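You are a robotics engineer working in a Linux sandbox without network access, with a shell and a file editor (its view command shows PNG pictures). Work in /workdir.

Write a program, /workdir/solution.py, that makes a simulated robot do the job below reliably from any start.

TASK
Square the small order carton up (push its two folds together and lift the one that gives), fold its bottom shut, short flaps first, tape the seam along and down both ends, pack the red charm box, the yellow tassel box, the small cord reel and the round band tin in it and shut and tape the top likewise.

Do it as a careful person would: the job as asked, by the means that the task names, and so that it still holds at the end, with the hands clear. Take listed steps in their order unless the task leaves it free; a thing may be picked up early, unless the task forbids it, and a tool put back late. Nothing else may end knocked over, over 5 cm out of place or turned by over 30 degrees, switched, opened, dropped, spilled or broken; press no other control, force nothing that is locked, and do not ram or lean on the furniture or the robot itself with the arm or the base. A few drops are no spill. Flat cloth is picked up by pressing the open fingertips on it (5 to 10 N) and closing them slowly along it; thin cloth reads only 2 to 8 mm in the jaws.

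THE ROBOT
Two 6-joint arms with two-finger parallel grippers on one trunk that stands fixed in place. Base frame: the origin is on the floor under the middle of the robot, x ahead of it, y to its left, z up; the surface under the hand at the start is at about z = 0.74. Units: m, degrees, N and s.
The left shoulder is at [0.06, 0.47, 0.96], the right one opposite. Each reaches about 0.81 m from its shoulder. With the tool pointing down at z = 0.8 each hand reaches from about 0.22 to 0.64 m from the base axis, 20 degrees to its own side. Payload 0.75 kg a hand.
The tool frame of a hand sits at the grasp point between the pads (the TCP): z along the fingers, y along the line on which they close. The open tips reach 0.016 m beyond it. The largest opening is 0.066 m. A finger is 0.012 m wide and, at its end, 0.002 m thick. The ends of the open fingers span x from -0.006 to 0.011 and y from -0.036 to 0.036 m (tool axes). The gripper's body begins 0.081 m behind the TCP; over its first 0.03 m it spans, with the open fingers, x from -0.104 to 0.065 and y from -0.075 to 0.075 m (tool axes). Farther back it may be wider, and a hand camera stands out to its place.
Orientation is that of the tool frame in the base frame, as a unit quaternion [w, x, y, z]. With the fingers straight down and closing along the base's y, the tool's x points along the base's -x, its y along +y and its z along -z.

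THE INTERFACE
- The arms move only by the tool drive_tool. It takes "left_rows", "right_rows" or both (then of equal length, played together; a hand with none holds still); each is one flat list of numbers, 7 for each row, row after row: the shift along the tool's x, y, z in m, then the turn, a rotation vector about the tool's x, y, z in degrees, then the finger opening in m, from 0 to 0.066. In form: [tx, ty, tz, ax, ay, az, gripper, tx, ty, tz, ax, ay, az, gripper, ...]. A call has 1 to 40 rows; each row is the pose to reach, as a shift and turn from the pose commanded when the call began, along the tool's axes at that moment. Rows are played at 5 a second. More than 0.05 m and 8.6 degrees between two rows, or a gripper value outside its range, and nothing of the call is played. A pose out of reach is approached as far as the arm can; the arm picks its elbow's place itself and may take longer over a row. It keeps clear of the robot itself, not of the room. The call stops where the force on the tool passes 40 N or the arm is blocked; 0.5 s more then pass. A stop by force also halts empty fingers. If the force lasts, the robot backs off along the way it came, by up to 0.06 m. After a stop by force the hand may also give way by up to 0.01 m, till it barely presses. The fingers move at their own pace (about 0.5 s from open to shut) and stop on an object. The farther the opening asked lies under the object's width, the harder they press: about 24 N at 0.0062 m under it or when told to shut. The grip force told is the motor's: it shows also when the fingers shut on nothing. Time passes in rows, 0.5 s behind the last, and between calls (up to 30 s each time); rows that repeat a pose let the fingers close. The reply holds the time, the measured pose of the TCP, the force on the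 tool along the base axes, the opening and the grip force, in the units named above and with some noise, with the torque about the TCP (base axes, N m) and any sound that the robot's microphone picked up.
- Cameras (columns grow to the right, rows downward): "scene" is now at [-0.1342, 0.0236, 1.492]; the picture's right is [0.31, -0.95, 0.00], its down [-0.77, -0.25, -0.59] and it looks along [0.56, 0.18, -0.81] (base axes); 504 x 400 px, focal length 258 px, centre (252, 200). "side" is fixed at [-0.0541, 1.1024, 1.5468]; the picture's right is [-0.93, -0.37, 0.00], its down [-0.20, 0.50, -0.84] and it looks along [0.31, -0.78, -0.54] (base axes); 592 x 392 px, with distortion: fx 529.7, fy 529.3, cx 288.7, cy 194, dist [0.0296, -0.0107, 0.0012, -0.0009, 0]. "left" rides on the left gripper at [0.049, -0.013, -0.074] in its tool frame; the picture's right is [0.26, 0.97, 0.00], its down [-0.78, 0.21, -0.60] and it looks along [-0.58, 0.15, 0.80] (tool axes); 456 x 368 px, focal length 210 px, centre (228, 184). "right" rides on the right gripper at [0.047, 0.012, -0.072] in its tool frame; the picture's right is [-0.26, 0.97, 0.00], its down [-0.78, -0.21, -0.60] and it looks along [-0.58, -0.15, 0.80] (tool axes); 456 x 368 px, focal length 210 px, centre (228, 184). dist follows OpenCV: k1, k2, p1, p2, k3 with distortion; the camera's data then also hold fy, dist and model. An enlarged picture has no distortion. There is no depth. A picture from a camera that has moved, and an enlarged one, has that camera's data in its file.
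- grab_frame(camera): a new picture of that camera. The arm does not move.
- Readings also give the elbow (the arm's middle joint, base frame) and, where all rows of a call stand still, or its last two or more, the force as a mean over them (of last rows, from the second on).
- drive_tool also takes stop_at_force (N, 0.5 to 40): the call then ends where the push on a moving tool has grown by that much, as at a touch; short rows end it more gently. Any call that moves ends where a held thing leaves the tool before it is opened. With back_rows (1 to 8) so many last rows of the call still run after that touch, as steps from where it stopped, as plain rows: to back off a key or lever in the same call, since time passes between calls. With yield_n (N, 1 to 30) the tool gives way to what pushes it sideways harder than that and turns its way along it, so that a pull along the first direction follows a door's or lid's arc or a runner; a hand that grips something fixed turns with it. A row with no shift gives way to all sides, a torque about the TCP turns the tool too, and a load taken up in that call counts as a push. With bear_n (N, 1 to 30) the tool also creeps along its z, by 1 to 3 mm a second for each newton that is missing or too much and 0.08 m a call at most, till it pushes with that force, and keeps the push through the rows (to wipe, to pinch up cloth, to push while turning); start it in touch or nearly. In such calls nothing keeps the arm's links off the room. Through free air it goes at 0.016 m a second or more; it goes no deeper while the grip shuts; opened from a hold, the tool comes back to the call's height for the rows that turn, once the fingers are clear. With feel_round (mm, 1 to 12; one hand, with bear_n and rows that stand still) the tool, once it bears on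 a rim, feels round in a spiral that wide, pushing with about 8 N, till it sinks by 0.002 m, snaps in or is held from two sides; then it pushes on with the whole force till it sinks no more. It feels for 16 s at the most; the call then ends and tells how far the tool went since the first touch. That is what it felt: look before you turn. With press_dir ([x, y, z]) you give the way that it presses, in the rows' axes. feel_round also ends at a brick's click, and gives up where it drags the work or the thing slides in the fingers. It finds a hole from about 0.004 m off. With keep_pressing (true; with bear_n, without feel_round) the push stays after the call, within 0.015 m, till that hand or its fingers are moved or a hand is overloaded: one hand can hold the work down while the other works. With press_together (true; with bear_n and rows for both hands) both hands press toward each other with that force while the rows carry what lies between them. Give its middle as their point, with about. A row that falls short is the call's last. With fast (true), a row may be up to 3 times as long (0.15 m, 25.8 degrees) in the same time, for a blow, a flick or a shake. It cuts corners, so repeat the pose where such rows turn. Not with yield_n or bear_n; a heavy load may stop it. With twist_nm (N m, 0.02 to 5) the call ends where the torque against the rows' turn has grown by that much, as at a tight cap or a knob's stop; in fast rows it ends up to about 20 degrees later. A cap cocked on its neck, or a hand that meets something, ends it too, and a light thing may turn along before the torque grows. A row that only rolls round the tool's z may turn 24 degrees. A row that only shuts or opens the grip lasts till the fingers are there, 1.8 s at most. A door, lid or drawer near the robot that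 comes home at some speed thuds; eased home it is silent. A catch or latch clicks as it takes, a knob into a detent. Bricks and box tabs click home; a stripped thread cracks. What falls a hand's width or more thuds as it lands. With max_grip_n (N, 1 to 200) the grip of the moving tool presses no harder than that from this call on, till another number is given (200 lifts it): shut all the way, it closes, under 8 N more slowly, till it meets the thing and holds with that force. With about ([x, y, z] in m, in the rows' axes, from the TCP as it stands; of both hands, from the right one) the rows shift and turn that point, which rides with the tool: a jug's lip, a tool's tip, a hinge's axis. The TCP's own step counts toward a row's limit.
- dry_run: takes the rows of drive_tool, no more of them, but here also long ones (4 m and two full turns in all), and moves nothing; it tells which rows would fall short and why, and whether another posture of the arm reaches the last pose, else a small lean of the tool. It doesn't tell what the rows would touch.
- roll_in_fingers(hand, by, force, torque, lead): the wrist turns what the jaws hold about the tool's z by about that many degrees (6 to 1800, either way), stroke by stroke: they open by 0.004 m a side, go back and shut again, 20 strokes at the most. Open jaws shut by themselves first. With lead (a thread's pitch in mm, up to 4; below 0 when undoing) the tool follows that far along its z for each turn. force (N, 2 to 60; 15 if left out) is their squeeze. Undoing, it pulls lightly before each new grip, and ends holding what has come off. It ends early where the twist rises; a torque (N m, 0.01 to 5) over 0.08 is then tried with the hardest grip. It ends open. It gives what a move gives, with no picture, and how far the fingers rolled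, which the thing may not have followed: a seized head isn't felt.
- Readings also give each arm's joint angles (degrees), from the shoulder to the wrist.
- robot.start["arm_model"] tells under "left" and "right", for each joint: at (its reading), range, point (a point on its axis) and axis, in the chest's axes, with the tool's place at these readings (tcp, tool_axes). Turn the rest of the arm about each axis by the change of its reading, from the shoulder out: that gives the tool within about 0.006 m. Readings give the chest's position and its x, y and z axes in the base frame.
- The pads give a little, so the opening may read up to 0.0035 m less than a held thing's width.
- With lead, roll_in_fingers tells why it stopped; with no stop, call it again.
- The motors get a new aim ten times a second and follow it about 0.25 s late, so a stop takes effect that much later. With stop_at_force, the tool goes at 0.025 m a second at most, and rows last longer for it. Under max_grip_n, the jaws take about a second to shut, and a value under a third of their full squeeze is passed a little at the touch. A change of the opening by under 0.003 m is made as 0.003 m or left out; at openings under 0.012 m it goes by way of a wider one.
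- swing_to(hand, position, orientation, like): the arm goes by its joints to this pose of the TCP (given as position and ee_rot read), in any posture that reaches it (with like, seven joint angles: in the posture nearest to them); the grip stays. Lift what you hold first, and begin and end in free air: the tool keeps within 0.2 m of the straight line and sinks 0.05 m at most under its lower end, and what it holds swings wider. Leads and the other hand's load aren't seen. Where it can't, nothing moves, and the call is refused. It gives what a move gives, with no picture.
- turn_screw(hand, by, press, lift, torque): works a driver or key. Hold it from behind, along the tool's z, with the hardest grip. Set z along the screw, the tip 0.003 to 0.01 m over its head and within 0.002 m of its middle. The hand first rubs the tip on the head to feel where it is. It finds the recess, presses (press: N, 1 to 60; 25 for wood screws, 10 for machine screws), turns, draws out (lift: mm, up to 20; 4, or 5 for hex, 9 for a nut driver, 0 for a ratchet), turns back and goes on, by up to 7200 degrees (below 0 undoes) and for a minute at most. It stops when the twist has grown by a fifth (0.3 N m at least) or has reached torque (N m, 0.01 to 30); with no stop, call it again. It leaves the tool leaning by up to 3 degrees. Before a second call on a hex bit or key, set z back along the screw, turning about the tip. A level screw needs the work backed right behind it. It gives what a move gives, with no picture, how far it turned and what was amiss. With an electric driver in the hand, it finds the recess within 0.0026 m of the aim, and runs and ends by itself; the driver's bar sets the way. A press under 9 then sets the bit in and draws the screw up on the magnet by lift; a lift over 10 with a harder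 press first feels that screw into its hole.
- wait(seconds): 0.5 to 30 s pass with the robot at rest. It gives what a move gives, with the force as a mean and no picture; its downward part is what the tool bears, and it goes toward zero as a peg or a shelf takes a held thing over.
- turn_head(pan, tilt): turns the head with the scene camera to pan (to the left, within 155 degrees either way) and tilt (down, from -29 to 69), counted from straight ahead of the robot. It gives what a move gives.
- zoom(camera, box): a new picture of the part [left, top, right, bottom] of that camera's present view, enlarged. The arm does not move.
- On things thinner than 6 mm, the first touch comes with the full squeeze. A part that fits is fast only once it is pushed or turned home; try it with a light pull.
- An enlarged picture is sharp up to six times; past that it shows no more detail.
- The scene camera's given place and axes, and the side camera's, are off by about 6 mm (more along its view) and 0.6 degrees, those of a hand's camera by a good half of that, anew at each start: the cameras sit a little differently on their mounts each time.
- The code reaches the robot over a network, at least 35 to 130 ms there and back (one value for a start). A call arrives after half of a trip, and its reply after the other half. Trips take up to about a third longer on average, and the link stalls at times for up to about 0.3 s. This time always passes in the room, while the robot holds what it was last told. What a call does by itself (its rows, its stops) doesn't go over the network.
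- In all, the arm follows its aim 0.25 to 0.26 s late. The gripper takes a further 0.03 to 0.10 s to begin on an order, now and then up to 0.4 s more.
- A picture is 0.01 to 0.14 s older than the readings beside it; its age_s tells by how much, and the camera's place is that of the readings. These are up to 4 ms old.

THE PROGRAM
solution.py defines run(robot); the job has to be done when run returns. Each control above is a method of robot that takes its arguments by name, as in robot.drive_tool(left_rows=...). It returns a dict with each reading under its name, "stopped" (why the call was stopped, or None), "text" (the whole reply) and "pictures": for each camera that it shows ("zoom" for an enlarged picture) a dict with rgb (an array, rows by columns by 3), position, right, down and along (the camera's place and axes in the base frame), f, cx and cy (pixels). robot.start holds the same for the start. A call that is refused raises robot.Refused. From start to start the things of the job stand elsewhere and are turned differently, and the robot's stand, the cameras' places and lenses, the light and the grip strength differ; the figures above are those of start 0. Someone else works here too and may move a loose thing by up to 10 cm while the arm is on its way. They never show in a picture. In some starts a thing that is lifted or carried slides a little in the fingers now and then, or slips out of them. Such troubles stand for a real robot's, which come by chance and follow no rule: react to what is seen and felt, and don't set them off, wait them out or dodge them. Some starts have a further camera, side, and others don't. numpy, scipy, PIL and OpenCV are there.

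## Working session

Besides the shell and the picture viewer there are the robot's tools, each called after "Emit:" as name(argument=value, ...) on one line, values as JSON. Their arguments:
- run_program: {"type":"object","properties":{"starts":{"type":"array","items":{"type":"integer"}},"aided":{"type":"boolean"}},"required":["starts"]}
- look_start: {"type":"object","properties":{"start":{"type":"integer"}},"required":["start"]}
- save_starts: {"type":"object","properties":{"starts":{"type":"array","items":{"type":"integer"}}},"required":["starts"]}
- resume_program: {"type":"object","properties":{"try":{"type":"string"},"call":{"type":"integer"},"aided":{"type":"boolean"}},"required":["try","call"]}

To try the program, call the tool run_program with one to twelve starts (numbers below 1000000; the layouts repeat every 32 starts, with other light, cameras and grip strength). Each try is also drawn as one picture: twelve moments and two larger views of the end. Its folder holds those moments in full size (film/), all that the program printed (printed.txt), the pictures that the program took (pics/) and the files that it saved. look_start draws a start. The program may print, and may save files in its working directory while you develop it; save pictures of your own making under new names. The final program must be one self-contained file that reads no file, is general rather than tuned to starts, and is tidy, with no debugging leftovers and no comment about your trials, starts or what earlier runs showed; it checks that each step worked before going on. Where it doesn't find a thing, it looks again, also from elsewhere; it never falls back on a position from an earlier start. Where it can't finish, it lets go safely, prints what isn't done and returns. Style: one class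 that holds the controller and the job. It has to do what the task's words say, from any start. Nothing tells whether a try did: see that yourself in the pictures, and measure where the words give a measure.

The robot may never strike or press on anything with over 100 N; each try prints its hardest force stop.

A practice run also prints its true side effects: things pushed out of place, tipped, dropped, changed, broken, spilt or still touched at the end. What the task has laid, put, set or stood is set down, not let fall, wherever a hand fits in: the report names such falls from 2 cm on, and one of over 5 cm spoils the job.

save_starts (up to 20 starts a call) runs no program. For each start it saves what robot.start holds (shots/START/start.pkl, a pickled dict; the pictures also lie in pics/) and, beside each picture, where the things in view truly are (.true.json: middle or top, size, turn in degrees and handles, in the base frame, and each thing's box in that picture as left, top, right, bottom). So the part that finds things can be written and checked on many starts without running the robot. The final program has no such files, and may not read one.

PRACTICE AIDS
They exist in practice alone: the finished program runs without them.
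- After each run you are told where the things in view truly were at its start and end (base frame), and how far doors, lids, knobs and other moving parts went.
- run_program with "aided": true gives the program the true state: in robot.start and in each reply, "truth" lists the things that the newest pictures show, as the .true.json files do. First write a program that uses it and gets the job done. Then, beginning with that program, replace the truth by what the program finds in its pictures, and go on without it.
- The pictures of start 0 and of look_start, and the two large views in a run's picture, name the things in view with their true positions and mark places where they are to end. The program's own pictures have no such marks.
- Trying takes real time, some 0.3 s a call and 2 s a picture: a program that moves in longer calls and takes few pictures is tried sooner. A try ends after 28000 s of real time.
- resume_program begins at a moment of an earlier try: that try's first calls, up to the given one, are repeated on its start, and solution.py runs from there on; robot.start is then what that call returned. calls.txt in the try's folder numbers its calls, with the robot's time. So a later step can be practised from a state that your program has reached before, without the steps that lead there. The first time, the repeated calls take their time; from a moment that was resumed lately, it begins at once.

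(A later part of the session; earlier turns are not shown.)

```bash
cd /workdir && sed -n 330,644p src/job.py
```

```text
    def flap_is_down(self, pusher):
        """Whether the hand that pushes a long flap has come as near to the one that braces the carton as it should."""
        off = self.off_goal(pusher)
        return abs((off - self.off_goal(OTHER[pusher])) @ heading(self.yaw - 90)) < 0.035 and abs(off[2]) < 0.015

    def fold_near_flap(self):
        """The left fingers, astride the far flap, brace the carton and keep the left short flap down."""
        def hold(up, out, force=0.0):
            return tip_at(self.at(0.075, WALL + out - 0.025, up), aim(self.yaw + 180, 55, 180), 0.05, -force * heading(self.yaw - 90) - 0.5 * force * Z)

        def push(angle, force=0.0, out=0.003):
            return self.on_flap(-1, 0.07, angle, aim(self.yaw - 85, np.interp(angle, [0, 90], [tilt, 38]), 90), force, out=out)

        start, tilt = (0, 70) if self.stance == 'bottom' else (-50, 55)
        self.approach(lambda: (moved(hold(0.07, 0.02), 0.08 * heading(self.yaw)), push(start, out=0.035)))
        self.go(step=0.012, left=[hold(0.07, 0.02), hold(0, 0.015), hold(-0.006, 0.002)])
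        self.note('held')
        self.both([(hold(-0.006, 0.002, bending(a) * cos(a)), push(a, bending(a))) for a in range(start, 90, 10)]
                  + [(hold(-0.006, 0.002), push(90, 9))], step=0.012, hold=2)
        self.note('near down')
        down = self.flap_is_down('right')
        if down:
            self.call('wait', seconds=12)
            self.flaps = SPRUNG, 0, 92
        self.go(step=0.015, right=[push(a, out=0.008) for a in (75, 60, 45)] + [push(30, out=0.04)] if down else push(start, out=0.035))
        self.go(step=0.015, left=[hold(0, 0.015), hold(0.06, 0.02), moved(hold(0.08, 0.02), 0.08 * heading(self.yaw))])
        if not down:
            raise Trouble('the near flap did not fold')
        self.find_carton()

    def fold_far_flap(self):
        def push(angle, force=0.0, out=0.003):
            return self.on_flap(1, 0.03, angle, aim(self.yaw + 102, np.interp(angle, [0, 90], [72, 38]), 90), force, out=out)

        def brace(force=0.0, out=0.003):
            return self.on_flap(-1, 0.03, 0, aim(self.yaw - 90, 24, 90), force, -0.012, out)

        self.slide(*self.taping)
        self.approach(lambda: (push(0, out=0.03), brace(out=0.03)))
        self.both([(push(a, bending(a)), brace(bending(a) * cos(a))) for a in range(0, 90, 10)] + [(push(90, 9), brace())], step=0.012, hold=2)
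        self.note('far down')
        if not self.flap_is_down('left'):
            self.both([(push(0, out=0.03), brace(out=0.03))], step=0.015)
            raise Trouble('the far flap did not fold')
        self.call('wait', seconds=12)
        self.flaps = SPRUNG, SPRUNG, 92
        self.both([(push(a, out=0.008), brace(out=0.01)) for a in (75, 60, 45)] + [(push(30, out=0.05), brace(out=0.04))], step=0.015)
        self.find_carton()

    def hold_flaps_shut(self):
        """The open left fingers come down on both sprung long flaps and press them flat."""
        def tent(angle, force=0.0, up=0.0):
            gap = min(OPEN, 2 * (WALL - 0.064 * sin(angle)))
            return tip_at(self.at(0.05, 0, 0.004 + 0.064 * cos(angle) + up), aim(self.yaw + 180, 32, 180), gap, -force * Z)

        self.travel('left', tent(50, up=0.07))
        self.go(left=tent(50, up=0.035))
        self.settle('left')
        self.go(step=0.008, hold=1, left=[tent(*pose) for pose in ((50, 0), (60, 3), (75, 6), (90, 10), (90, 14))])
        self.note('tent')
        if abs(self.off_goal('left')[2]) > 0.012:
            raise Trouble('the long flaps do not lie flat')
        self.pressing = True

    def flare_near_flap(self):
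        """Bends the near top flap outward, to make room for a hand in the carton."""
        def brace(up, out, force=0.0):
            return tip_at(self.at(0.02, WALL - 0.004 - out + OPEN / 2, up), aim(self.yaw + 180, 17, 180), OPEN, force * heading(self.yaw - 90))

        def pull(angle, force=0.0, radius=0.066, out=0.008):
            return self.on_flap(-1, 0.01, -angle, aim(self.yaw, 10, 180), -force, radius, -out)

        self.approach(lambda: (brace(0.12, 0.022), pull(0, radius=0.125, out=0.03)))
        self.both([(brace(0.025, 0.022), pull(0, out=0.03)), (brace(0.025, 0), pull(0, out=0.014))], step=0.015)
        self.both([(brace(0.025, 0, 6), pull(a, 6, 0.066 + a * 5e-5, 0.006)) for a in range(10, 90, 10)], step=0.012, hold=2)
        self.note('flared')
        self.call('wait', seconds=12)
        self.go(step=0.015, right=[pull(a, out=0.012) for a in (65, 50, 35)] + [pull(15, radius=0.13)])
        self.go(left=[brace(0.025, 0.02), brace(0.13, 0.02)])
        self.flaps = -44, 0, 0
        self.find_carton()

    # ---------------------------------------------------------------- taking things and putting them down

    def grasp(self, name, middle=None, like=None):
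        """The waypoint at which a thing is taken: across a box or the gun's handle, or leaning toward a round thing."""
        middle, yaw = self.things[name][0] if middle is None else middle, self.things[name][1]
        hand, p, outward = HAND[name], vec(*middle[:2], TABLE + GRASP_HEIGHT), azimuth(middle - shoulder(HAND[name]))
        if name == GUN:
            tip = vec(*middle[:2], TABLE + 0.012) + turn(Z, yaw) @ HANDLE
            options = [tip_at(tip, turn(Z, yaw + twist) @ turn(X, 0.6 * twist) @ aim(0, pitch), 0.044)
                       for pitch in (24, 19) for twist in (0, 3, -3, 6, -6, 9, -9)]
        elif hand == 'right':
            options = [Way(p, aim(outward + twist, 32, 180), OPEN) for twist in (0, 15, -15, 30, -30, 45, -45, 60, -60)]
        else:
            options = [Way(p, turn(heading(outward - 90), lean) @ frame(-Z, heading(yaw + side)), OPEN) for lean in (0, 6, 12, 18) for side in (90, -90)]
            options.sort(key=lambda way: way.R[2, 0] > 0.03)
        boxes = [box for box in self.obstacles()[1:] if box[0] is not self.things[name][0]]

        def worth(way):
            qs = np.array([posture(hand, way.p + z * Z, way.R) for z in (0, 0.17 if name == GUN else 0.08)])
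            centres, radii = arm_shape(hand, qs, hand_shape(way.gap))
            return min(2, *map(slack, qs)) + 400 * min(0.008, *((box_distance(centres, box) - radii).min() for box in boxes))

        return max(options, key=worth if like is None else lambda way: np.trace(way.R.T @ like.R))

    def hover(self, name, height):
        """Brings a hand to just above a thing, led by its own camera; returns the waypoint for taking it."""
        hand = HAND[name]
        for _ in range(5):
            self.find(name)
            middle, way = self.things[name][0], self.grasp(name)
            self.travel(hand, moved(way, (height + 0.04) * Z))
            for _ in range(2):
                seen, before, way = self.sight(name, hand), way, self.grasp(name, like=way)
                if not seen or norm(way.p - before.p) > 0.025 or norm(rotvec(way.R.T @ before.R)) > 15:
                    break
                self.go(**{hand: moved(way, height * Z)})
                self.settle(hand, tolerance=0.0015)
            else:
                self.miss[hand] = (middle - self.things[name][0]) @ way.R
                return way
        raise Trouble(f'the {name} is not where it was seen')

    def check_hold(self, hand):
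        name = self.held[hand].name
        if abs(self.width(hand) - (0.022 if name == GUN else SIZE[name][1])) > 0.006:
            raise Trouble(f'the {name} is not in the hand')

    def pick(self, name, lift):
        hand, way = HAND[name], self.hover(name, 0.06 if name == GUN else 0.045)
        self.go(step=0.012, hold=1, **{hand: way})
        self.note('at', name)
        if self.off_goal(hand)[2] > 0.01:
            raise Trouble(f'a finger landed on the {name}')
        self.grip(hand, 0.0, max_grip_n=200 if name == GUN else 12)
        self.call('wait', seconds=1)
        self.note('gripped', name)
        self.held[hand] = Held(name, Way(way.p, way.R), self.things.pop(name))
        self.check_hold(hand)
        self.go(step=0.02, hold=3, **{hand: Way(way.p + lift * Z, way.R)})
        self.check_hold(hand)

    def put_down(self, hand, way, place, lift):
        """Lowers the held thing onto the table, lets go of it and lifts the hand."""
        name = self.held[hand].name
        self.go(step=0.012, hold=2, **{hand: moved(way, (0.002 if name == GUN else -0.002) * Z)})
        self.things[name], self.held[hand] = place, None
        self.grip(hand, 0.05 if name == GUN else OPEN)
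        self.go(step=0.02, **{hand: moved(way, lift * Z)})

    def put_back(self, hand):
        name, way, place = self.held[hand]
        self.travel(hand, moved(way, (0.17 if name == GUN else 0.08) * Z))
        self.put_down(hand, way, place, 0.1)

    def free_room(self, name, middle):
        """How far a thing at this place would keep from the room that the work needs, and from the other things."""
        length, width, _ = SIZE[name]
        points = middle + np.outer(np.linspace(-1, 1, 3) * (length - width) / 2, heading(self.things[name][1]))
        radius = width / 2 * (1 if length == width else 1.3)
        needed = [(vec(*place[:2], TABLE), turn(Z, yaw), vec(END + 0.03, WALL + 0.03, 1))
                  for place, yaw in (FOLDING, self.taping, (self.taping[0], 100), (self.taping[0], 125))]
        needed += [(self.at(side * FOLD, 0), turn(Z, self.yaw), vec(0.04, reach, 1)) for side, reach in ((1, 0.045), (-1, 0.03))]
        others = [(m, turn(Z, yaw), SIZE[other] / 2) for other, (m, yaw) in self.things.items() if other != name]
        others.append((self.centre, turn(Z, self.yaw), vec(FOLD - 0.015, 0.125, 1)))
        return [min(box_distance(points, box).min() for box in boxes) - radius for boxes in (needed, others)]

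    def make_room(self):
        """Chooses where to tape, and moves aside what lies at the folds or where the carton is to stand."""
        def room(place, yaw):
            gun, gun_yaw = self.things[GUN]
            roll = box_distance(gun + turn(Z, gun_yaw) @ ROLL, (place + TABLE * Z, turn(Z, yaw), vec(END, WALL, 1))) - 0.055
            return min(0.025, roll, box_distance(place + 0.9 * Z - 0.27 * heading(yaw), self.leaflet))

        self.taping = max(TAPING, key=lambda choice: room(*choice))
        farthest = min(self.leaflet[0][0] - self.leaflet[2][0] - 0.06, 0.59)
        for name in PACKING:
            middle, yaw = self.things[name]
            if self.free_room(name, middle)[0] >= 0:
                continue
            places = [vec(x, y, middle[2]) for x in np.arange(self.edge + 0.05, farthest, 0.01)
                      for y in np.arange(0.1, 0.5, 0.01) * np.sign(middle[1] - self.centre[1])]
            place = max(places, key=lambda p: min(0, *(self.free_room(name, p) - vec(0.012, 0.03))) - 0.02 * norm(p - middle))
            hand, there = HAND[name], self.grasp(name, place)
            self.note('aside', name, middle, place)
            self.pick(name, 0.05)
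            there = Way(there.p, there.R if hand == 'right' else self.held[hand].way.R)
            self.go(step=0.02, **{hand: moved(there, 0.05 * Z)})
            self.put_down(hand, there, (place, yaw), 0.08)
            self.park(hand)
            self.find(name)

    def pack(self, name):
        """The boxes go side by side at the left end, and the round things on top of the red one."""
        hand, (along, across, base, lean) = HAND[name], PACKING[name]
        self.park(OTHER[hand])
        self.pick(name, 0.08)
        self.find_carton()
        taken = self.held[hand].way.R
        R = turn(heading(self.yaw), -lean) @ aim(self.yaw + 180 * (hand == 'left'), -np.degrees(np.arctan2(taken[2, 0], -taken[2, 2])), 180)
        way = Way(self.at(along, across, -0.0955 + base + GRASP_HEIGHT + SIZE[name][1] / 2 * sin(abs(lean))) - R @ self.miss[hand] * (1, 1, 0), R)
        above = moved(way, 0.19 * Z - 0.015 * heading(self.yaw - 90))
        self.travel(hand, above)
        self.go(step=0.02, **{hand: moved(way, 0.04 * Z)})
        self.check_hold(hand)
        self.settle(hand)
        self.go(step=0.008, hold=1, **{hand: moved(way, -0.002 * Z)})
        self.note('placed', name)
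        self.held[hand] = None
        self.grip(hand, min(OPEN, SIZE[name][1] + 0.012))
        self.go(step=0.015, **{hand: [moved(way, 0.04 * Z), above]})

    # ---------------------------------------------------------------- taping

    def roller_at(self, along, up, lean, force=(0, 0)):
        """The gun with its roller in the plane of the seam, leaning toward u and pushing with a force along u and up."""
        u = heading(self.yaw)
        nose, side = -Z * cos(lean) - u * sin(lean), np.cross(Z, u)
        G = np.column_stack([nose, np.cross(side, nose), side])
        roller = self.at(along, 0, up)
        return Way(roller + G @ self.gun_tcp, G @ GUN_TOOL, 0.0, force[0] * u + force[1] * Z, roller)

    def roll(self, *poses, **options):
        self.go(step=0.01, hold=1, right=[self.roller_at(*pose) for pose in poses], **options)
        self.note('roll', poses[-1][:2])

    def roll_on_wall(self, side, lean, heights):
        """Feels for the near (side 1) or far (-1) end wall with the roller, and rolls over it."""
        force = -side * (7.5 + self.failures), 0
        self.settle('right')
        self.roll((side * (END + 0.012), heights[0], lean, force))
        p, R = self.pose('right')
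        along = (p - R @ GUN_TOOL.T @ self.gun_tcp - self.centre) @ heading(self.yaw)
        self.roll(*[(along, up, lean, force) for up in heights])

    def lay_tape(self):
        """Lays the tape up the far end, along the seam and down the near end, then draws the gun away to part it."""
        self.gun_tcp = GUN_TCP
        self.travel('right', self.roller_at(-0.15, 0.04, 5))
        self.settle('right')
        self.find_roller()
        self.go(right=[self.roller_at(-0.152, 0, 0), self.roller_at(-0.15, -0.06, -5)])
        self.roll_on_wall(-1, -4, (-0.06, 0))
        self.roll((-0.134, 0.02, 0, (3, 0)), (-0.13, 0.04, 3), (-0.106, 0.036, 3))
        self.settle('right')
        self.roll((-0.106, 0.008, 0))
        self.roll(*[(-0.106, 0.008, 0)] * 7, (-0.025, 0.008, 0), bearing=-6 * Z)
        edge = tip_at(self.at(0, 0.075, 0.003), aim(-88, 38, 180), 0.0, -12 * Z)
        self.go(left=moved(self.goal['left'], 0.05 * Z + 0.02 * heading(self.yaw)))
        self.travel('left', moved(edge, 0.035 * Z))
        self.go(step=0.01, hold=1, left=edge)
        self.roll(*[(along, 0.008, lean) for along, lean in [(-0.03, 0)] * 7 + [(0, 5), (0.05, 12), (0.126, 20)]], bearing=-6 * Z)
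        self.roll((0.135, 0.02, 30), (0.148, 0.012, 54), (0.15, -0.03, 56))
        self.roll_on_wall(1, 56, (-0.03, -0.01, -0.065))
        self.roll((0.15, -0.04, 54), (0.155, 0.025, 48), (0.13, 0.1, 24))
        self.go(left=moved(edge, 0.06 * Z))

    def tape_shows(self, view, points):
        """Whether the card is redder, or gleams, in part of a line across each of these points."""
        steps = np.outer(np.linspace(-0.055, 0.055, 34), heading(self.yaw - 90))
        contrasts = []
        for line in np.array(points)[:, None] + steps:
            card = line[~sample(view, 'grey', line) | sample(view, 'white', line)]
            contrasts.append(len(card) > 20 and max(np.ptp(np.percentile(sample(view, channel, card), (25, 80))) / least
                                                    for channel, least in (('warmth', 0.045), ('light', 0.12))))
        self.note('taped', np.array(contrasts, float) * 10)
        return min(contrasts) > 1

    def check_tape(self):
        """The head looks at the seam and the near end, and the right hand at the far end."""
        seam = [self.at(along, 0) for along in np.linspace(-0.108, 0.108, 10)]
        if not self.tape_shows(self.look(self.centre, 0.2), seam + [self.at(END, 0, -depth) for depth in (0.012, 0.025, 0.038)]):
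            raise Trouble('the tape does not cover the seam and the near end')
        self.travel('right', Way(self.at(-END - 0.05, 0, 0.03), aim(self.yaw, 0, 180), OPEN))
        view = self.picture('right')
        self.park('right')
        if not self.tape_shows(view, [self.at(-END, 0, -depth) for depth in (0.02, 0.032)]):
            raise Trouble('the tape does not run down the far end')

    def seal(self):
        self.slide(*self.taping)
        self.hold_flaps_shut()
        self.pick(GUN, 0.17)
        self.flaps = 90, 90, 92
        self.find_carton()
        self.lay_tape()
        self.pressing = False
        self.park('left')
        self.put_back('right')
        self.park('right')
        self.find_carton()
        self.check_tape()

    # ---------------------------------------------------------------- the job

    def plan(self):
        def shutting(side):
            return [(f'fold the short {side} flaps', self.fold_short_flaps), (f'fold the near {side} flap', self.fold_near_flap),
                    (f'fold the far {side} flap', self.fold_far_flap), (f'tape the {side}', self.seal)]

        return [('find the things', self.survey), ('make room', self.make_room), ('square the carton', self.square),
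                ('stand the carton up', self.stand_up), *shutting('bottom'), ('turn the carton over', self.turn_over),
                ('open the top wide', self.flare_near_flap), *[(f'pack the {name}', partial(self.pack, name)) for name in PACKING], *shutting('top')]

    def run(self):
        steps = self.plan()
        try:
            while steps:
                self.attempt(steps[0][1])
                steps.pop(0)
        except Trouble as trouble:
            print(f'Stopped because {trouble}. Not done: {"; ".join(what for what, _ in steps)}.')
            with suppress(Trouble):
                self.retreat()
```

```bash
cd /workdir && cat dev/aided.py && cat tools/lg.py tools/sum.py && sed -n 1,176p src/geom.py | grep -v '^$' | head -150
```

```text
import time, pickle, json, os, traceback
LAY = pickle.load(open('/workdir/dev/layouts.pkl', 'rb')); BACK = pickle.load(open('/workdir/dev/back.pkl', 'rb'))
def _f(v, k=1000): return ','.join('%.0f' % (x * k) for x in np.ravel(v))

def small(v):
    if isinstance(v, tuple): return small(v[0]), v[1]
    return {k: x for k, x in v.items() if k in ('position', 'right', 'down', 'along', 'f', 'cx', 'cy', 'clear')}

MAXTR = 2
class Dev(Job):
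    def __init__(self, robot):
        self.calls = 0; self.T = {}; self.seen = {}; self.out = open('log.txt', 'w', buffering=1); self.sounds = []
        super().__init__(robot); self.take(robot.start)
    def say(self, *a): print(*a, file=self.out)
    def take(self, r):
        self.seen = {t['name'].replace('small order carton ', ''): t for t in r.get('truth') or []}; self.T.update(self.seen)
    def call(self, name, **kw):
        r = super().call(name, **kw); self.calls += 1
        if r.get('pictures'): self.take(r)
        for l in r['text'].split('\n'):
            if 'heard' in l: self.sounds.append(l.split('heard:')[-1].strip()[:30])
            elif name == 'drive_tool' and not r.get('stopped') and not l.startswith(('t:', 'left_', 'right_', 'chest', 'head', 'left joints', 'right joints', 'stops so far')): self.say('   TEXT', self.calls, l[:130])
        if r.get('stopped'):
            self.say('   STOP', self.calls, str(r['stopped'])[:100])
            if 'limit' in str(r['stopped']):
                self.hard = getattr(self, 'hard', 0) + 1
        return r
    def peek(self, P=None, half=.3):
        p = self.scene; d = (self.centre if P is None else vec(*P)) - p['position']; z = d @ p['along']
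        u, v = p['cx'] + p['f'] * (d @ p['right']) / z, p['cy'] + p['f'] * (d @ p['down']) / z
        h = min(half * p['f'] / z, 252); k = 400 / 504; u = np.clip(u, h, 504 - h); v = np.clip(v, h * k, 400 - h * k)
        return self.call('zoom', camera='scene', box=[int(round(x)) for x in (u - h, v - h * k, u + h, v + h * k)])['pictures']['zoom']
    def true_carton(self):
        T = self.T
        if self.stance == 'lying' and self.skew < 8:
            a, b = vec(*T['left wall']['centre']), vec(*T['back wall']['centre'])
            return vec(*((.17 * a + .24 * b) / .41)[:2], TABLE), azimuth(a - b)
        if 'small order carton' not in self.seen: self.say('   no front wall'); return self.centre, self.yaw
        f = T['small order carton']; yaw = self.yaw + wrap(f['yaw'] - self.yaw, 180)
        if self.stance == 'lying': return vec(*f['centre'][:2], TABLE), yaw
        return vec(*f['centre'][:2], RIM[self.stance]) + heading(yaw - 90) * .085 * (1 if self.stance == 'bottom' else -1), yaw
    def state(self):
        s = ''
        if 'left wall' in self.seen: s += 'wall%.0f' % self.seen['left wall']['now']
        if self.stance in RIM:
            for n, t in self.seen.items():
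                if n.endswith(self.stance + ' flap'):
                    d = vec(*t['pivot']) - self.centre; a, b = d @ heading(self.yaw), d @ heading(self.yaw - 90)
                    s += ' ' + ({'left': 'L', 'right': 'R'}.get(n.split()[0]) or ('F' if b > 0 else 'N')) + '%.0f' % t['now']
        if 'left wall' in self.seen and 'right wall' in self.seen and self.skew > 8:
            dz = self.seen['left wall']['centre'][2] - self.seen['right wall']['centre'][2]
            if abs(dz) > .004: s += ' pitch%.0f' % (dz * 1000)
        f = self.seen.get('small order carton')
        if f and self.skew > 8:
            c, yaw = self.true_carton(); d = c - self.centre
            s += ' d(%s) yaw%.0f z%.0f t%s' % (_f([d @ heading(self.yaw), d @ heading(self.yaw - 90)]), yaw, f['centre'][2] * 1000, f.get('tilt'))
        return s
    def note(self, tag, *a):
        if tag == 'trouble': self.say('!TROUBLE', a[0][:90]); self.tr = getattr(self, 'tr', 0) + 1
        if tag == 'trouble' and self.tr > MAXTR: self.note('end'); raise RuntimeError('dev stop')
        if tag == 'trouble': return
        if tag == 'fit': self.last = a; return
        if tag in ('tips', 'roller', 'taped'): return self.say('  ', tag, *[str(np.round(x, 2 if np.ndim(x) == 0 else 0).tolist()).replace(' ', '').replace('.0,', ',').replace('.0]', ']') for x in a])
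        self.peek(self.things[a[0]][0] if a and isinstance(a[0], str) and a[0] in self.things else None)
        s = f'[{self.calls}|{self.now["t"]:.0f}] {tag} ' + ' '.join(x.split()[-2] if isinstance(x, str) else str(np.round(x, 3).tolist()).replace(' ', '') for x in a) + ':'
        for h in HANDS:
            if norm(self.goal[h].p - vec(0.33, 0.4 * SIDE[h], 1.12)) > .01: s += f' {h[0].upper()} e({_f(self.pose(h)[0] - self.goal[h].p)}) F({_f(self.force(h), 1)}) g{self.width(h) * 1000:.0f}'
        if a and isinstance(a[0], str) and a[0] in self.seen:
            t = self.seen[a[0]]; h = 'left' if 'box' in a[0] else 'right'; s += f' item-tcp({_f((vec(*t["centre"]) - self.pose(h)[0]) @ self.pose(h)[1])}) t{t.get("tilt")}'
        elif a and isinstance(a[0], str) and a[0] == GUN: s += ' gunyaw%.0f/%s tool%.0f' % (self.things[GUN][1], self.T.get('red tape gun', {}).get('yaw'), wrap(azimuth(self.goal['right'].R[:, 1]) + 90, 180))
        elif tag == 'roll':
            t = self.seen.get('red tape gun'); p, R = self.pose('right'); G = R @ GUN_TOOL.T; r = p - G @ self.gun_tcp - self.centre; A = np.array([heading(self.yaw), heading(self.yaw - 90), Z])
            s = f'[{self.calls}] roll {a[0]} read({_f(A @ r)}) F({_f(A @ self.force("right"), 1)}) g{self.width("right") * 1000:.1f}' + (f' gun({_f((vec(*t["centre"]) - (p - G @ (GUN_TCP + ROLLER))) @ G)}) t{t["tilt"]}/{np.degrees(np.arccos(G[2, 2])):.0f}' if t else '') + ' | ' + self.state()
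        else: s += ' | ' + self.state()
        self.say(s, *dict.fromkeys(self.sounds)); self.sounds = []
    def route(self, hand, start, end, *a):
        chain = super().route(hand, start, end, *a)
        if chain and len(chain) > 2 and self.held[hand]: self.say('   route', *[_f(q, 1) for q in chain])
        return chain
    fine = False
    def both(self, ways, **kw):
        if not self.fine or len(ways) < 2: return super().both(ways, **kw)
        for w in ways: super().both([w], **kw); self.note('.')
    def sight_carton(self, *a):
        old = self.centre, self.yaw; ok = super().sight_carton(*a); new = self.centre, self.yaw
        s = ''
        if self.seen:
            try:
                c, yaw = self.true_carton(); d = new[0] - c
                if self.stance == 'lying' and self.skew > 8: d -= heading(yaw) * -.0865 * cos(self.seen['left wall']['now'])
                s = 'E(%s,%.0f)' % (_f([d @ heading(yaw), d @ heading(yaw - 90)]), wrap(new[1] - yaw))
                self.centre, self.yaw = old; s += ' ' + self.state(); self.centre, self.yaw = new
            except KeyError: pass
        self.say(f'[{self.calls}]   carton', ('' if ok else 'BAD') + '%.0f%%' % (100 * self.last[0]), s, '|', np.round(self.last[1]).astype(int).tolist()); return ok
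    def fit_thing(self, name, view, guesses):
        ok = super().fit_thing(name, view, guesses); t = self.seen.get('red ' + name if name == GUN else name)
        self.say(f'[{self.calls}]   thing', name.split()[-2][:3], ('' if ok else 'BAD') + '%.0f%%' % (100 * self.last[1]), 'E(%s,%.0f)' % (_f((self.things[name][0] - t['centre'])[:2]), wrap(self.things[name][1] - t['yaw'], 180) * (SIZE[name][0] > .06)) if t and ok else ''); return ok
    def calibrate_head(self):
        super().calibrate_head()
        try: c, yaw = self.true_carton(); self.say('   head', _f(self.centre - c), '%.1f' % wrap(self.yaw - yaw))
        except KeyError: pass
    def survey(self):
        super().survey(); self.say('   edge %.2f wall %.2f' % (self.edge, self.wall))
    def find_roller(self):
        try: super().find_roller()
        finally: self.roller_truth()
    def roller_truth(self):
        t = self.seen.get('red tape gun'); p, R = self.pose('right'); G = R @ GUN_TOOL.T
        if t: self.say('   gun centre off', _f((vec(*t['centre']) - (p - G @ (GUN_TCP + ROLLER))) @ G))
    def inside(self):
        self.peek(half=.2); s = ''
        for n in (YELLOW, RED, TIN, REEL):
            if n not in self.things and n in self.seen:
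                t = self.seen[n]; d = vec(*t['centre']) - self.centre
                s += ' %s(%s) y%.0f t%s' % (n.split()[-2], _f([d @ heading(self.yaw), d @ heading(self.yaw - 90), d[2]]), wrap(t['yaw'] - self.yaw, 180), t.get('tilt'))
        self.say('   inside', s, self.state())
    def run(self):
        first, last = 0, LAST
        if self.robot.start['t'] > 0:
            first = RESUME[1]; self.__dict__.update(pickle.load(open(f'/workdir/runs/{RESUME[0]}/st{first}.pkl', 'rb'))); self.goal = {h: Way(*w) for h, w in self.goal.items()}; self.hard = self.tr = 0; self.sounds = []
        for i, (what, step) in list(enumerate(self.plan()))[first:last]:
            d = {k: v for k, v in self.__dict__.items() if k not in ('robot', 'now', 'out')}; d['goal'] = {h: tuple(w) for h, w in self.goal.items()}
            d.update({k: small(d[k]) for k in ('scene', 'backdrop') if k in d}); pickle.dump(d, open(f'st{i}.pkl', 'wb')); self.say(f'## {i} {what} @{self.calls}')
            try: self.attempt(step)
            except Exception as e:
                self.say('FAILED', repr(e), [f'{f.name}:{f.lineno}' for f in traceback.extract_tb(e.__traceback__)][1:]); return
            if what.startswith('pack'): self.inside()

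def run(robot):
    Dev(robot).run()
"""lg.py [run] [from-step]: compact log"""
import sys,glob,re
N=sys.argv[1] if len(sys.argv)>1 and sys.argv[1]!='-' else sorted(glob.glob('/workdir/runs/*'))[-1].split('/')[-1].split('_')[0]
lo,hi=(int(sys.argv[2]) if len(sys.argv)>2 else 0),(int(sys.argv[3]) if len(sys.argv)>3 else 99)
for d in sorted(glob.glob(f'/workdir/runs/{N}*')):
    step=0; print(d.split('/')[-1])
    for l in open(d+'/log.txt').read().split('\n'):
        if l.startswith('##'): step=int(l.split()[1]); l='#'+l.split()[1]+l.split()[-1]
        if not lo<=step<=hi: continue
        l=re.sub(r' z(876|792|742) t(90|0)','',l); l=re.sub(r'\|\d+\]',']',l); l=re.sub(r' +',' ',l).replace('-0,','0,').replace('-0)','0)').replace(', ',',')
        if ' roll ' in l: l=re.sub(r' t\d+/\d+ \| .*yaw\d+','',l).replace(' g21.8','')
        if re.match(r'\[\d+\] (thing|carton) ',l) and 'BAD' not in l:
            e=re.search(r'E\(([^)]*)\)',l)
            if not e or max(abs(int(x)) for x in e[1].split(','))<=(5 if 'carton' in l else 12):
                if 'thing' in l: continue
                l=re.sub(r'E\([^)]*\) ','',l); l=re.sub(r' \| \[(\d+).*',r' s\1',l)
        print(l[:190])
"""sum.py [run]: short digest of a run's logs"""
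import sys,glob,re
N=sys.argv[1] if len(sys.argv)>1 else sorted(glob.glob('/workdir/runs/*'))[-1].split('/')[-1].split('_')[0]
for d in sorted(glob.glob(f'/workdir/runs/{N}_*')):
    try: L=open(d+'/log.txt').read().split('\n')
    except OSError: print(d,'no log'); continue
    out=[]; step=''; ins=''; st=''
    for i,l in enumerate(L):
        l=re.sub(r' z(876|792|742) t(90|0)','',l).replace('-0,','0,').replace('-0)','0)')
        if l.startswith('##'):
            if st and step.split('@')[0] in('2','3','4','6','9','14','16'): out.append(step.split('@')[0]+':'+st)
            step=l.split()[1]+l.split()[-1]; st=''; continue
        m=re.match(r'\[(\d+)\]   carton (.*)',l)
        if m:
            e=re.search(r'E\(([^)]*)\)',l)
            if 'BAD' in l or e and max(abs(int(x)) for x in e[1].split(','))>7: out.append(f'<{step} {m[1]} {m[2]}>')
            st=','.join(x.replace('wall','w') for x in sorted(set(re.findall(r'wall\d+|[LRNF]-?\d\d+',l)))) or st
        elif 'thing' in l and 'BAD' in l: out.append('<'+step+' '+re.sub(' +',' ',l)+'>')
        elif 'STOP' in l and 'held thing' not in l or 'TEXT' in l or 'FAILED' in l or l.startswith('!') and 'stopped in' not in l: out.append('\n  '+step+' '+l.strip()[:150]+'\n ')
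        elif 'inside' in l: ins=re.sub(r' y-?\d+| t[0-4]\b','',l.split('wall')[0].strip())
        elif 'edge' in l or 'head ' in l: out.append(l.strip())
        elif 'aside' in l: out.append('aside'+l.split()[2])
    print(d.split('/')[-1],' '.join(out),'END',step,'\n ',ins)
from collections import namedtuple
from contextlib import suppress
from functools import partial
import cv2
import numpy as np
from scipy.ndimage import binary_fill_holes
from scipy.optimize import least_squares, minimize
from scipy.spatial.transform import Rotation
HANDS = ('left', 'right')
SIDE = {'left': 1.0, 'right': -1.0}
OTHER = {'left': 'right', 'right': 'left'}
X, Y, Z = np.eye(3)
TABLE = 0.74
OPEN = 0.066
TIP = 0.016
def vec(*a):
    return np.array(a, float)
def norm(v):
    return float(np.linalg.norm(v))
def unit(v):
    return np.asarray(v, float) / norm(v)
def sin(deg):
    return np.sin(np.radians(deg))
def cos(deg):
    return np.cos(np.radians(deg))
def wrap(deg, period=360.0):
    return (deg + period / 2) % period - period / 2
def heading(deg):
    return vec(cos(deg), sin(deg), 0)
def azimuth(v):
    return float(np.degrees(np.arctan2(v[1], v[0])))
def turn(axis, deg):
    return Rotation.from_rotvec(unit(axis) * np.radians(deg)).as_matrix()
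def rotvec(R):
    return np.degrees(Rotation.from_matrix(R).as_rotvec())
def between(a, b, share):
    """The pose that lies this share of the way from pose a to pose b."""
    return a[0] + share * (b[0] - a[0]), a[1] @ Rotation.from_rotvec(share * np.radians(rotvec(a[1].T @ b[1]))).as_matrix()
def frame(z, y):
    """The tool orientation with the fingers along z, closing as nearly along y as possible."""
    z = unit(z)
    y = unit(y - z * (z @ y))
    return np.column_stack([np.cross(y, z), y, z])
def aim(az, tilt, roll=0.0):
    """A tool that points toward az, tilt degrees off straight down; unrolled, its camera is on top."""
    return frame(heading(az) * sin(tilt) - Z * cos(tilt), heading(az - 90)) @ turn(Z, roll)
# The arms: waist, shoulder, elbow, forearm roll, wrist pitch and wrist roll, in degrees.
UPPER, FORE, WRIST, CRANK = 0.3058, 0.3, 0.2, 11.3
LOWEST = vec(-170, -95, 28, -170, 12, -172)
HIGHEST = vec(170, 68, 165, 170, 120, 172)
STIFFNESS = vec(78, 500, 450, 30, 80, 25)  # N m per radian
DRAG = vec(0.06, 0.65, 0.44, 0.25, 0.26, 0.18)  # degrees by which friction holds each joint back
MOST_STRAIN = 0.05  # how far a command may lie beyond the hand before the arm counts as blocked
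def shoulder(hand):
    return vec(0.06, 0.47 * SIDE[hand], 0.96)
def links(hand, q):
    """Elbow, wrist, TCP and tool orientation for one posture or an array of them."""
    q = np.asarray(q, float)
    upper = Rotation.from_euler('ZY', np.stack([q[..., 0], q[..., 1] + CRANK], -1), degrees=True)
    fore = Rotation.from_euler('ZY', np.stack([q[..., 0], q[..., 1] + q[..., 2]], -1), degrees=True)
    R = (fore * Rotation.from_euler('ZYZ', q[..., 3:], degrees=True)).as_matrix()
    elbow = shoulder(hand) + UPPER * upper.as_matrix()[..., 2]
    wrist = elbow + FORE * fore.as_matrix()[..., 2]
    return elbow, wrist, wrist + WRIST * R[..., 2], R
def forward(hand, q):
    return links(hand, q)[2:]
def posture(hand, p, R):
    """The joint angles for a tool pose, with the arm at full stretch if it is too far."""
    w = p - WRIST * R[:, 2] - shoulder(hand)
    d = np.clip(norm(w), 0.05, UPPER + FORE - 1e-6)
    bend = np.degrees(np.arccos((d * d - UPPER ** 2 - FORE ** 2) / (2 * UPPER * FORE)))
    lean = np.degrees(np.arctan2(norm(w[:2]), w[2]) - np.arccos((UPPER ** 2 + d * d - FORE ** 2) / (2 * UPPER * d)))
    M = (turn(Z, azimuth(w)) @ turn(Y, lean + bend)).T @ R
    pitch = np.degrees(np.arccos(np.clip(M[2, 2], -1, 1)))
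    return vec(azimuth(w), lean - CRANK, bend + CRANK, azimuth(M[:, 2]), pitch, azimuth(vec(-M[2, 0], M[2, 1])))
def slack(q):
    """How many degrees a posture keeps from the nearest end of a joint's useful range."""
    return float(min((q - LOWEST).min(), (HIGHEST - q).min()))
def torques(hand, q, force, at):
    """The joint torques with which the arm pushes with this force at a point."""
    elbow, wrist, _, R = links(hand, q)
    across = heading(q[0] + 90)
    along = (wrist - elbow) / FORE
    axes = (Z, across, across, along, turn(along, q[3]) @ across, R[:, 2])
    points = (shoulder(hand), shoulder(hand), elbow, wrist, wrist, wrist)
    return vec(*[a @ np.cross(at - o, force) for a, o in zip(axes, points)])
def hand_shape(gap):
    """Balls (x, y, z, radius in the tool frame) that cover a hand."""
    balls = [(-0.082, 0, -0.108, 0.03), (-0.045, 0, -0.115, 0.02), (0.05, 0, -0.08, 0.018),
             (0, 0, -0.14, 0.038), (0, 0, -0.19, 0.038)]
    balls += [(0, y, -0.102, 0.026) for y in (-0.055, -0.02, 0.02, 0.055)]
    for s in (-1, 1):
        balls += [(0, s * (gap / 2 + y), z, r) for y, z, r in ((0, 0.012, 0.006), (0.006, -0.018, 0.011), (0.012, -0.055, 0.018))]
    return np.array(balls)
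def arm_shape(hand, qs, balls):
    """Centres (postures x balls x 3) and radii of the balls that cover a hand and its arm."""
    elbow, wrist, p, R = links(hand, np.atleast_2d(qs))
    forearm = [wrist + (elbow - wrist) * s for s in (0.17, 0.35, 0.55, 0.8, 1.1)]
    centres = np.concatenate([p[:, None] + np.einsum('nij,kj->nki', R, balls[:, :3]), np.stack(forearm, 1)], 1)
    return centres, np.concatenate([balls[:, 3], [0.038] * 4 + [0.06]])
def box_distance(points, box):
    """Signed distances from points to a box (centre, axes, half sizes)."""
    centre, axes, half = box
    d = np.abs((points - centre) @ axes) - half
    return np.linalg.norm(np.maximum(d, 0), axis=-1) + np.minimum(d.max(-1), 0)
def block(low, high):
    return (vec(*low) + high) / 2, np.eye(3), (vec(*high) - low) / 2
# A waypoint: the TCP, its orientation, the opening, and a force that is to be exerted at a point.
Way = namedtuple('Way', 'p R gap force at', defaults=(None, None, None))
# A thing in a hand: where the hand took it, and its middle and yaw there.
Held = namedtuple('Held', 'name way place')
def tip_at(tip, R, gap=None, force=None):
    """The waypoint that brings the middle of the fingertips to a point."""
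    return Way(tip - TIP * R[:, 2], R, gap, force, tip)
def moved(way, shift):
    return Way(way.p + shift, way.R, way.gap)
class Trouble(Exception):
    """A step of the job could not be done."""
```

```bash
cd /workdir && cat src/see.py | grep -v '^$'
```

```text
    # ---------------------------------------------------------------- looking
    def picture(self, camera, box=None):
        """A new picture with its colours sorted, and with what the robot itself hides."""
        reply = self.call('zoom', camera=camera, box=box) if box else self.call('grab_frame', camera=camera)
        raw = reply['pictures']['zoom' if box else camera]
        view = {key: np.asarray(raw[key]) for key in ('rgb', 'position', 'right', 'down', 'along', 'f', 'cx', 'cy')}
        view = {**remounted(view, self.mount[camera]), **colours(view['rgb'])}
        hidden = silhouette(view, [PLATFORM] if camera == 'scene' else self.fingers(camera))
        for hand in set(HANDS) - {camera}:
            centres, radii = arm_shape(hand, self.joints(hand), hand_shape(self.gap[hand]))
            hidden |= discs(view, centres[0], radii + 0.012)
        return {**view, 'clear': hidden == 0}
    def fingers(self, hand):
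        (p, R), half = self.pose(hand), self.width(hand) / 2
        wedge = np.vstack([cuboid((-0.007, half - 0.001, TIP), (0.007, half + 0.003, TIP)), cuboid((-0.028, half - 0.001, -0.05), (0.028, half + 0.035, -0.05))])
        return [p + wedge * (1, side, 1) @ R.T for side in (-1, 1)]
    def face(self, pan=0, tilt=50):
        self.call('turn_head', pan=pan, tilt=tilt)
        self.scene = self.picture('scene')
    def look(self, point, reach):
        """An enlarged picture of the scene that reaches so far to both sides of a point."""
        size = vec(*self.scene['clear'].shape[::-1])
        half = size * min(0.5, reach * self.scene['f'] / ((point - self.scene['position']) @ self.scene['along']) / size[0])
        middle = np.clip(project(self.scene, point), half, size - half)
        return self.picture('scene', [round(float(c)) for c in (*(middle - half), *(middle + half))])
    def foreground(self, view):
        """The pixels of a view that don't lie before the brown and orange things in the background."""
        first, mask = self.backdrop
        scale = view['f'] / first['f']
        shift = vec((scale, 0, view['cx'] - scale * first['cx']), (0, scale, view['cy'] - scale * first['cy']))
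        return cv2.warpAffine(mask, shift, view['clear'].shape[::-1]) == 0
    def survey(self):
        self.park(*HANDS)
        self.face()
        view = self.look(vec(0.46, -0.03, TABLE), 0.65)
        patches = blobs(view['kraft'], 11)
        if not patches:
            raise Trouble('the carton is not to be seen')
        self.centre, self.yaw = footprint(view, patches[0], TABLE)[:2]
        self.calibrate_head()
        view = self.look(vec(0.46, -0.03, TABLE), 0.65)
        own = cv2.dilate(silhouette(view, placed(carton('lying', FLAT), *self.centre[:2], self.yaw)), np.ones((5, 5)))
        self.backdrop = view, cv2.dilate(np.uint8(~view['grey'] & (own == 0)), np.ones((3, 3)))
        white = unproject(view, np.vstack([patch for patch in blobs(view['white']) if len(patch) > 2500] or [(0, 0)]), TABLE)
        white = white[np.abs(white[:, 1] - self.centre[1]) < 0.3]
        if len(white):
            foot = white[white[:, 0] < white[:, 0].min() + 0.12]
            self.leaflet = block((foot[:, 0].min() + 0.015, foot[:, 1].min() - 0.02, 0.7), (1.0, foot[:, 1].max() + 0.02, 1.05))
        for patch in blobs(view['blue']):
            floor = unproject(view, patch, TABLE)
            if floor[:, 0].min() < 0.24:
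                self.edge = floor[np.abs(floor[:, 1]) < 0.4, 0].max(initial=self.edge)
        for name in SIZE:
            self.find(name)
        self.wall = self.things[GUN][0][1] - 0.24
        for hand in HANDS:
            self.calibrate_hand(hand)
    def calibrate_head(self):
        """Finds the flat carton, and the error of the scene camera's mount from how the carton seems to shift as the head turns."""
        corners, sightings = cuboid((-0.2, -0.13, 0.75), (0.2, 0.13, 0.75))[::2], []
        for pan, tilt in ((35, 55), (-35, 55), (0, 69), (0, 32), (0, 50)):
            self.face(pan, tilt)
            view = self.look(self.centre, 0.3)
            slots = [np.mean([np.min(sample(view, 'light', self.at(along, across, 0.012) + np.outer(np.linspace(-0.02, 0.02, 40), heading(self.yaw))))
                              for across in (-0.11, -0.09, -0.07, 0.07, 0.09, 0.11)]) for along in (0.035, -0.035)]
            self.yaw = wrap(self.yaw - 90 + 180 * (slots[1] < slots[0] and not sightings)) + 90
            (*pose, scale), doubt = match(view, view['kraft'] - 1.0 * (view['clear'] & ~view['kraft']),
                                          lambda x, y, yaw, scale: placed(carton('lying', FLAT) * (scale, scale, 1), x, y, yaw),
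                                          (*self.centre[:2], self.yaw, 1), (0.01, 0.01, 3, 0.02))
            if doubt < 0.1:
                self.centre, self.yaw = vec(*pose[:2], TABLE), pose[2]
                sightings.append((view, project(view, placed([corners * (scale, scale, 1)], *pose)[0])))
        if len(sightings) < 3:
            raise Trouble('the flat carton is not to be made out')
        usual = vec(0.005, 0.005, 0.008, 0.6, 0.6, 0.6)
        def misfit(x):
            off = [unproject(remounted(view, x[3:] * usual), pixels, 0.75) - placed([corners], *x[:3])[0] for view, pixels in sightings]
            return np.append(np.ravel(off) / 0.001, x[3:])
        x = least_squares(misfit, [*self.centre[:2], self.yaw, *np.zeros(6)]).x
        self.centre, self.yaw, self.mount['scene'] = vec(*x[:2], TABLE), x[2], self.mount['scene'] + x[3:] * usual
    def calibrate_hand(self, hand):
        """Corrects the place of a hand's camera by where it sees the fingertips, with the carton behind them."""
        spot = self.at(0.08 * SIDE[hand] * np.sign(sin(self.yaw)), 0)
        outward = azimuth(spot - shoulder(hand))
        self.travel(hand, tip_at(spot + 0.08 * Z - 0.07 * heading(outward), aim(outward, 15, 180), OPEN))
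        view, (p, R), offsets = self.picture(hand), self.pose(hand), []
        pixels = np.vstack(blobs(~view['kraft'] & (view['light'] < np.median(view['light'][view['kraft']]) - 0.5)) or [(0, 0)])
        for side in (-1, 1):
            corner = p + R @ (0.006, side * self.width(hand) / 2, TIP)
            expected, beyond = project(view, np.array([corner, corner + R @ (0.001, -0.001 * side, 0.001)]))
            near = pixels[np.linalg.norm(pixels - expected, axis=1) < 35]
            if len(near):
                offsets.append((expected - near[np.argmax(near @ (beyond - expected))]) * ((corner - view['position']) @ view['along']) / view['f'])
        self.note('tips', np.array(offsets) * 1000)
        if len(offsets) == 2 and norm(offsets[0] - offsets[1]) < 0.008:
            self.mount[hand][:2] += np.mean(offsets, 0)
        self.park(hand)
    def sight_carton(self, guesses=None):
        """Fits the carton to a new picture, from each guess (yaw, skew); returns whether it looks as expected."""
        view, (near, far, short) = self.look(self.centre, 0.33), self.flaps
        evidence = (view['kraft'] & self.foreground(view)) - 1.0 * ((view['grey'] | view['blue']) & view['clear'])
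        flex = 3.0 if self.stance in RIM else 0.3
        fits = [match(view, evidence, lambda x, y, yaw, *angles: placed(carton(self.stance, *angles, short), x, y, yaw),
                      (*self.centre[:2], yaw, skew, near, far), (0.02, 0.02, 5, 0.3 if skew < 8 else 2 if short else 7, flex, flex), 40)
                for yaw, skew in guesses or [(self.yaw, 90 if short else self.skew)]]
        (x, y, yaw, *angles), doubt = min(fits, key=lambda fit: fit[1])
        self.note('fit', doubt, angles)
        if doubt < 0.08:
            self.centre, self.yaw, self.skew = vec(x, y, self.centre[2]), yaw, angles[0]
        return doubt < 0.08
    def find_carton(self):
        """Finds the carton, if need be with the hands out of the way."""
        if not self.sight_carton():
            self.park(*self.free_hands())
            skews = (90,) if self.stance in RIM else (FLAT, 22, 85)
            if not self.sight_carton([(self.yaw + turned, skew) for turned in (0, -30, 30) for skew in skews]):
                raise Trouble('the carton does not stand as it should')
    def fit_thing(self, name, view, guesses):
        """Fits a thing to a view from each guess (x, y, yaw); takes the best fit if it is good."""
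        own = binary_fill_holes(np.any([view[tint] for tint in TINT[name]], 0))
        evidence = own - 1.0 * (view['clear'] & ~own & ~view['kraft'])
        fits = [match(view, evidence, lambda x, y, yaw, up: placed([solid + up * Z for solid in SHAPE[name]], x, y, yaw),
                      (*guess, 0), (0.02, 0.02, 15, 0.002), 8) for guess in guesses]
        (x, y, yaw, _), doubt = min(fits, key=lambda fit: fit[1], default=(np.zeros(4), 1))
        self.note('fit', name, doubt)
        if doubt < 0.2:
            self.things[name] = vec(x, y, TABLE + SIZE[name][2] / 2), wrap(yaw)
        return doubt < 0.2
    def sight(self, name, hand=None):
        """Looks at a thing where it was last seen, with a hand's camera or from close up with the head's."""
        middle, yaw = self.things[name]
        return self.fit_thing(name, self.picture(hand) if hand else self.look(middle, 0.08 + SIZE[name][0] / 2), [(*middle[:2], yaw)])
    def search(self, name):
        """Looks for a thing all over the table."""
        view, guesses = self.look(vec(0.46, -0.03, TABLE), 0.65), []
        for patch in blobs(binary_fill_holes(view[TINT[name][0]])):
            middle, yaw, length, _ = footprint(view, patch, TABLE + SIZE[name][2] * 0.8)
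            if 0.03 < length < 0.2 and (0.255 if name == TIN else 0.2) < middle[0] < 0.8:
                guesses += [(*(middle - turn(Z, yaw) @ ROLL)[:2], yaw) for yaw in range(0, 360, 45)] if name == GUN else [(*middle[:2], yaw)]
        return self.fit_thing(name, view, guesses) and self.sight(name)
    def find(self, name):
        """Finds a thing on the table, if need be with the hands out of the way and the head turned elsewhere."""
        if name in self.things and self.sight(name) or self.search(name):
            return
        self.park(*self.free_hands())
        found = False
        for pan in (0, -30, 30):
            if not found:
                self.face(pan)
                found = self.search(name)
        self.face()
        if not found:
            raise Trouble(f'the {name} is not to be found')
    def find_roller(self):
        """Measures where the roller of the held gun truly is."""
        p, R = self.pose('right')
        G = R @ GUN_TOOL.T
        roller = p - G @ GUN_TCP
        view = self.look(roller + 0.07 * Z, 0.17)
        own = binary_fill_holes(~view['grey'] & ~view['blue'])
        evidence = (own & self.foreground(view)) - 1.0 * (view['clear'] & ~own & ~view['white'])
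        def shape(*x):
            turned = G @ Rotation.from_rotvec(x[3:], degrees=True).as_matrix()
            return [(solid - ROLLER - GUN_LEVEL * Z) @ turned.T + roller + G @ x[:3] for solid in SHAPE[GUN]]
        x, doubt = match(view, evidence, shape, np.zeros(6), (0.005, 0.009, 0.009, 2.5, 2.5, 2.5), 40)
        ray = unit(roller - view['position']) @ G
        shift = x[:3] - ray * (ray @ x[:3])  # one picture tells too little of the distance
        self.note('roller', shift * 1000, x[3:], doubt)
        if doubt > 0.2 or norm(shift) > 0.04:
            raise Trouble('the tape gun does not lie in the hand as it should')
        self.gun_tcp = GUN_TCP - shift
```

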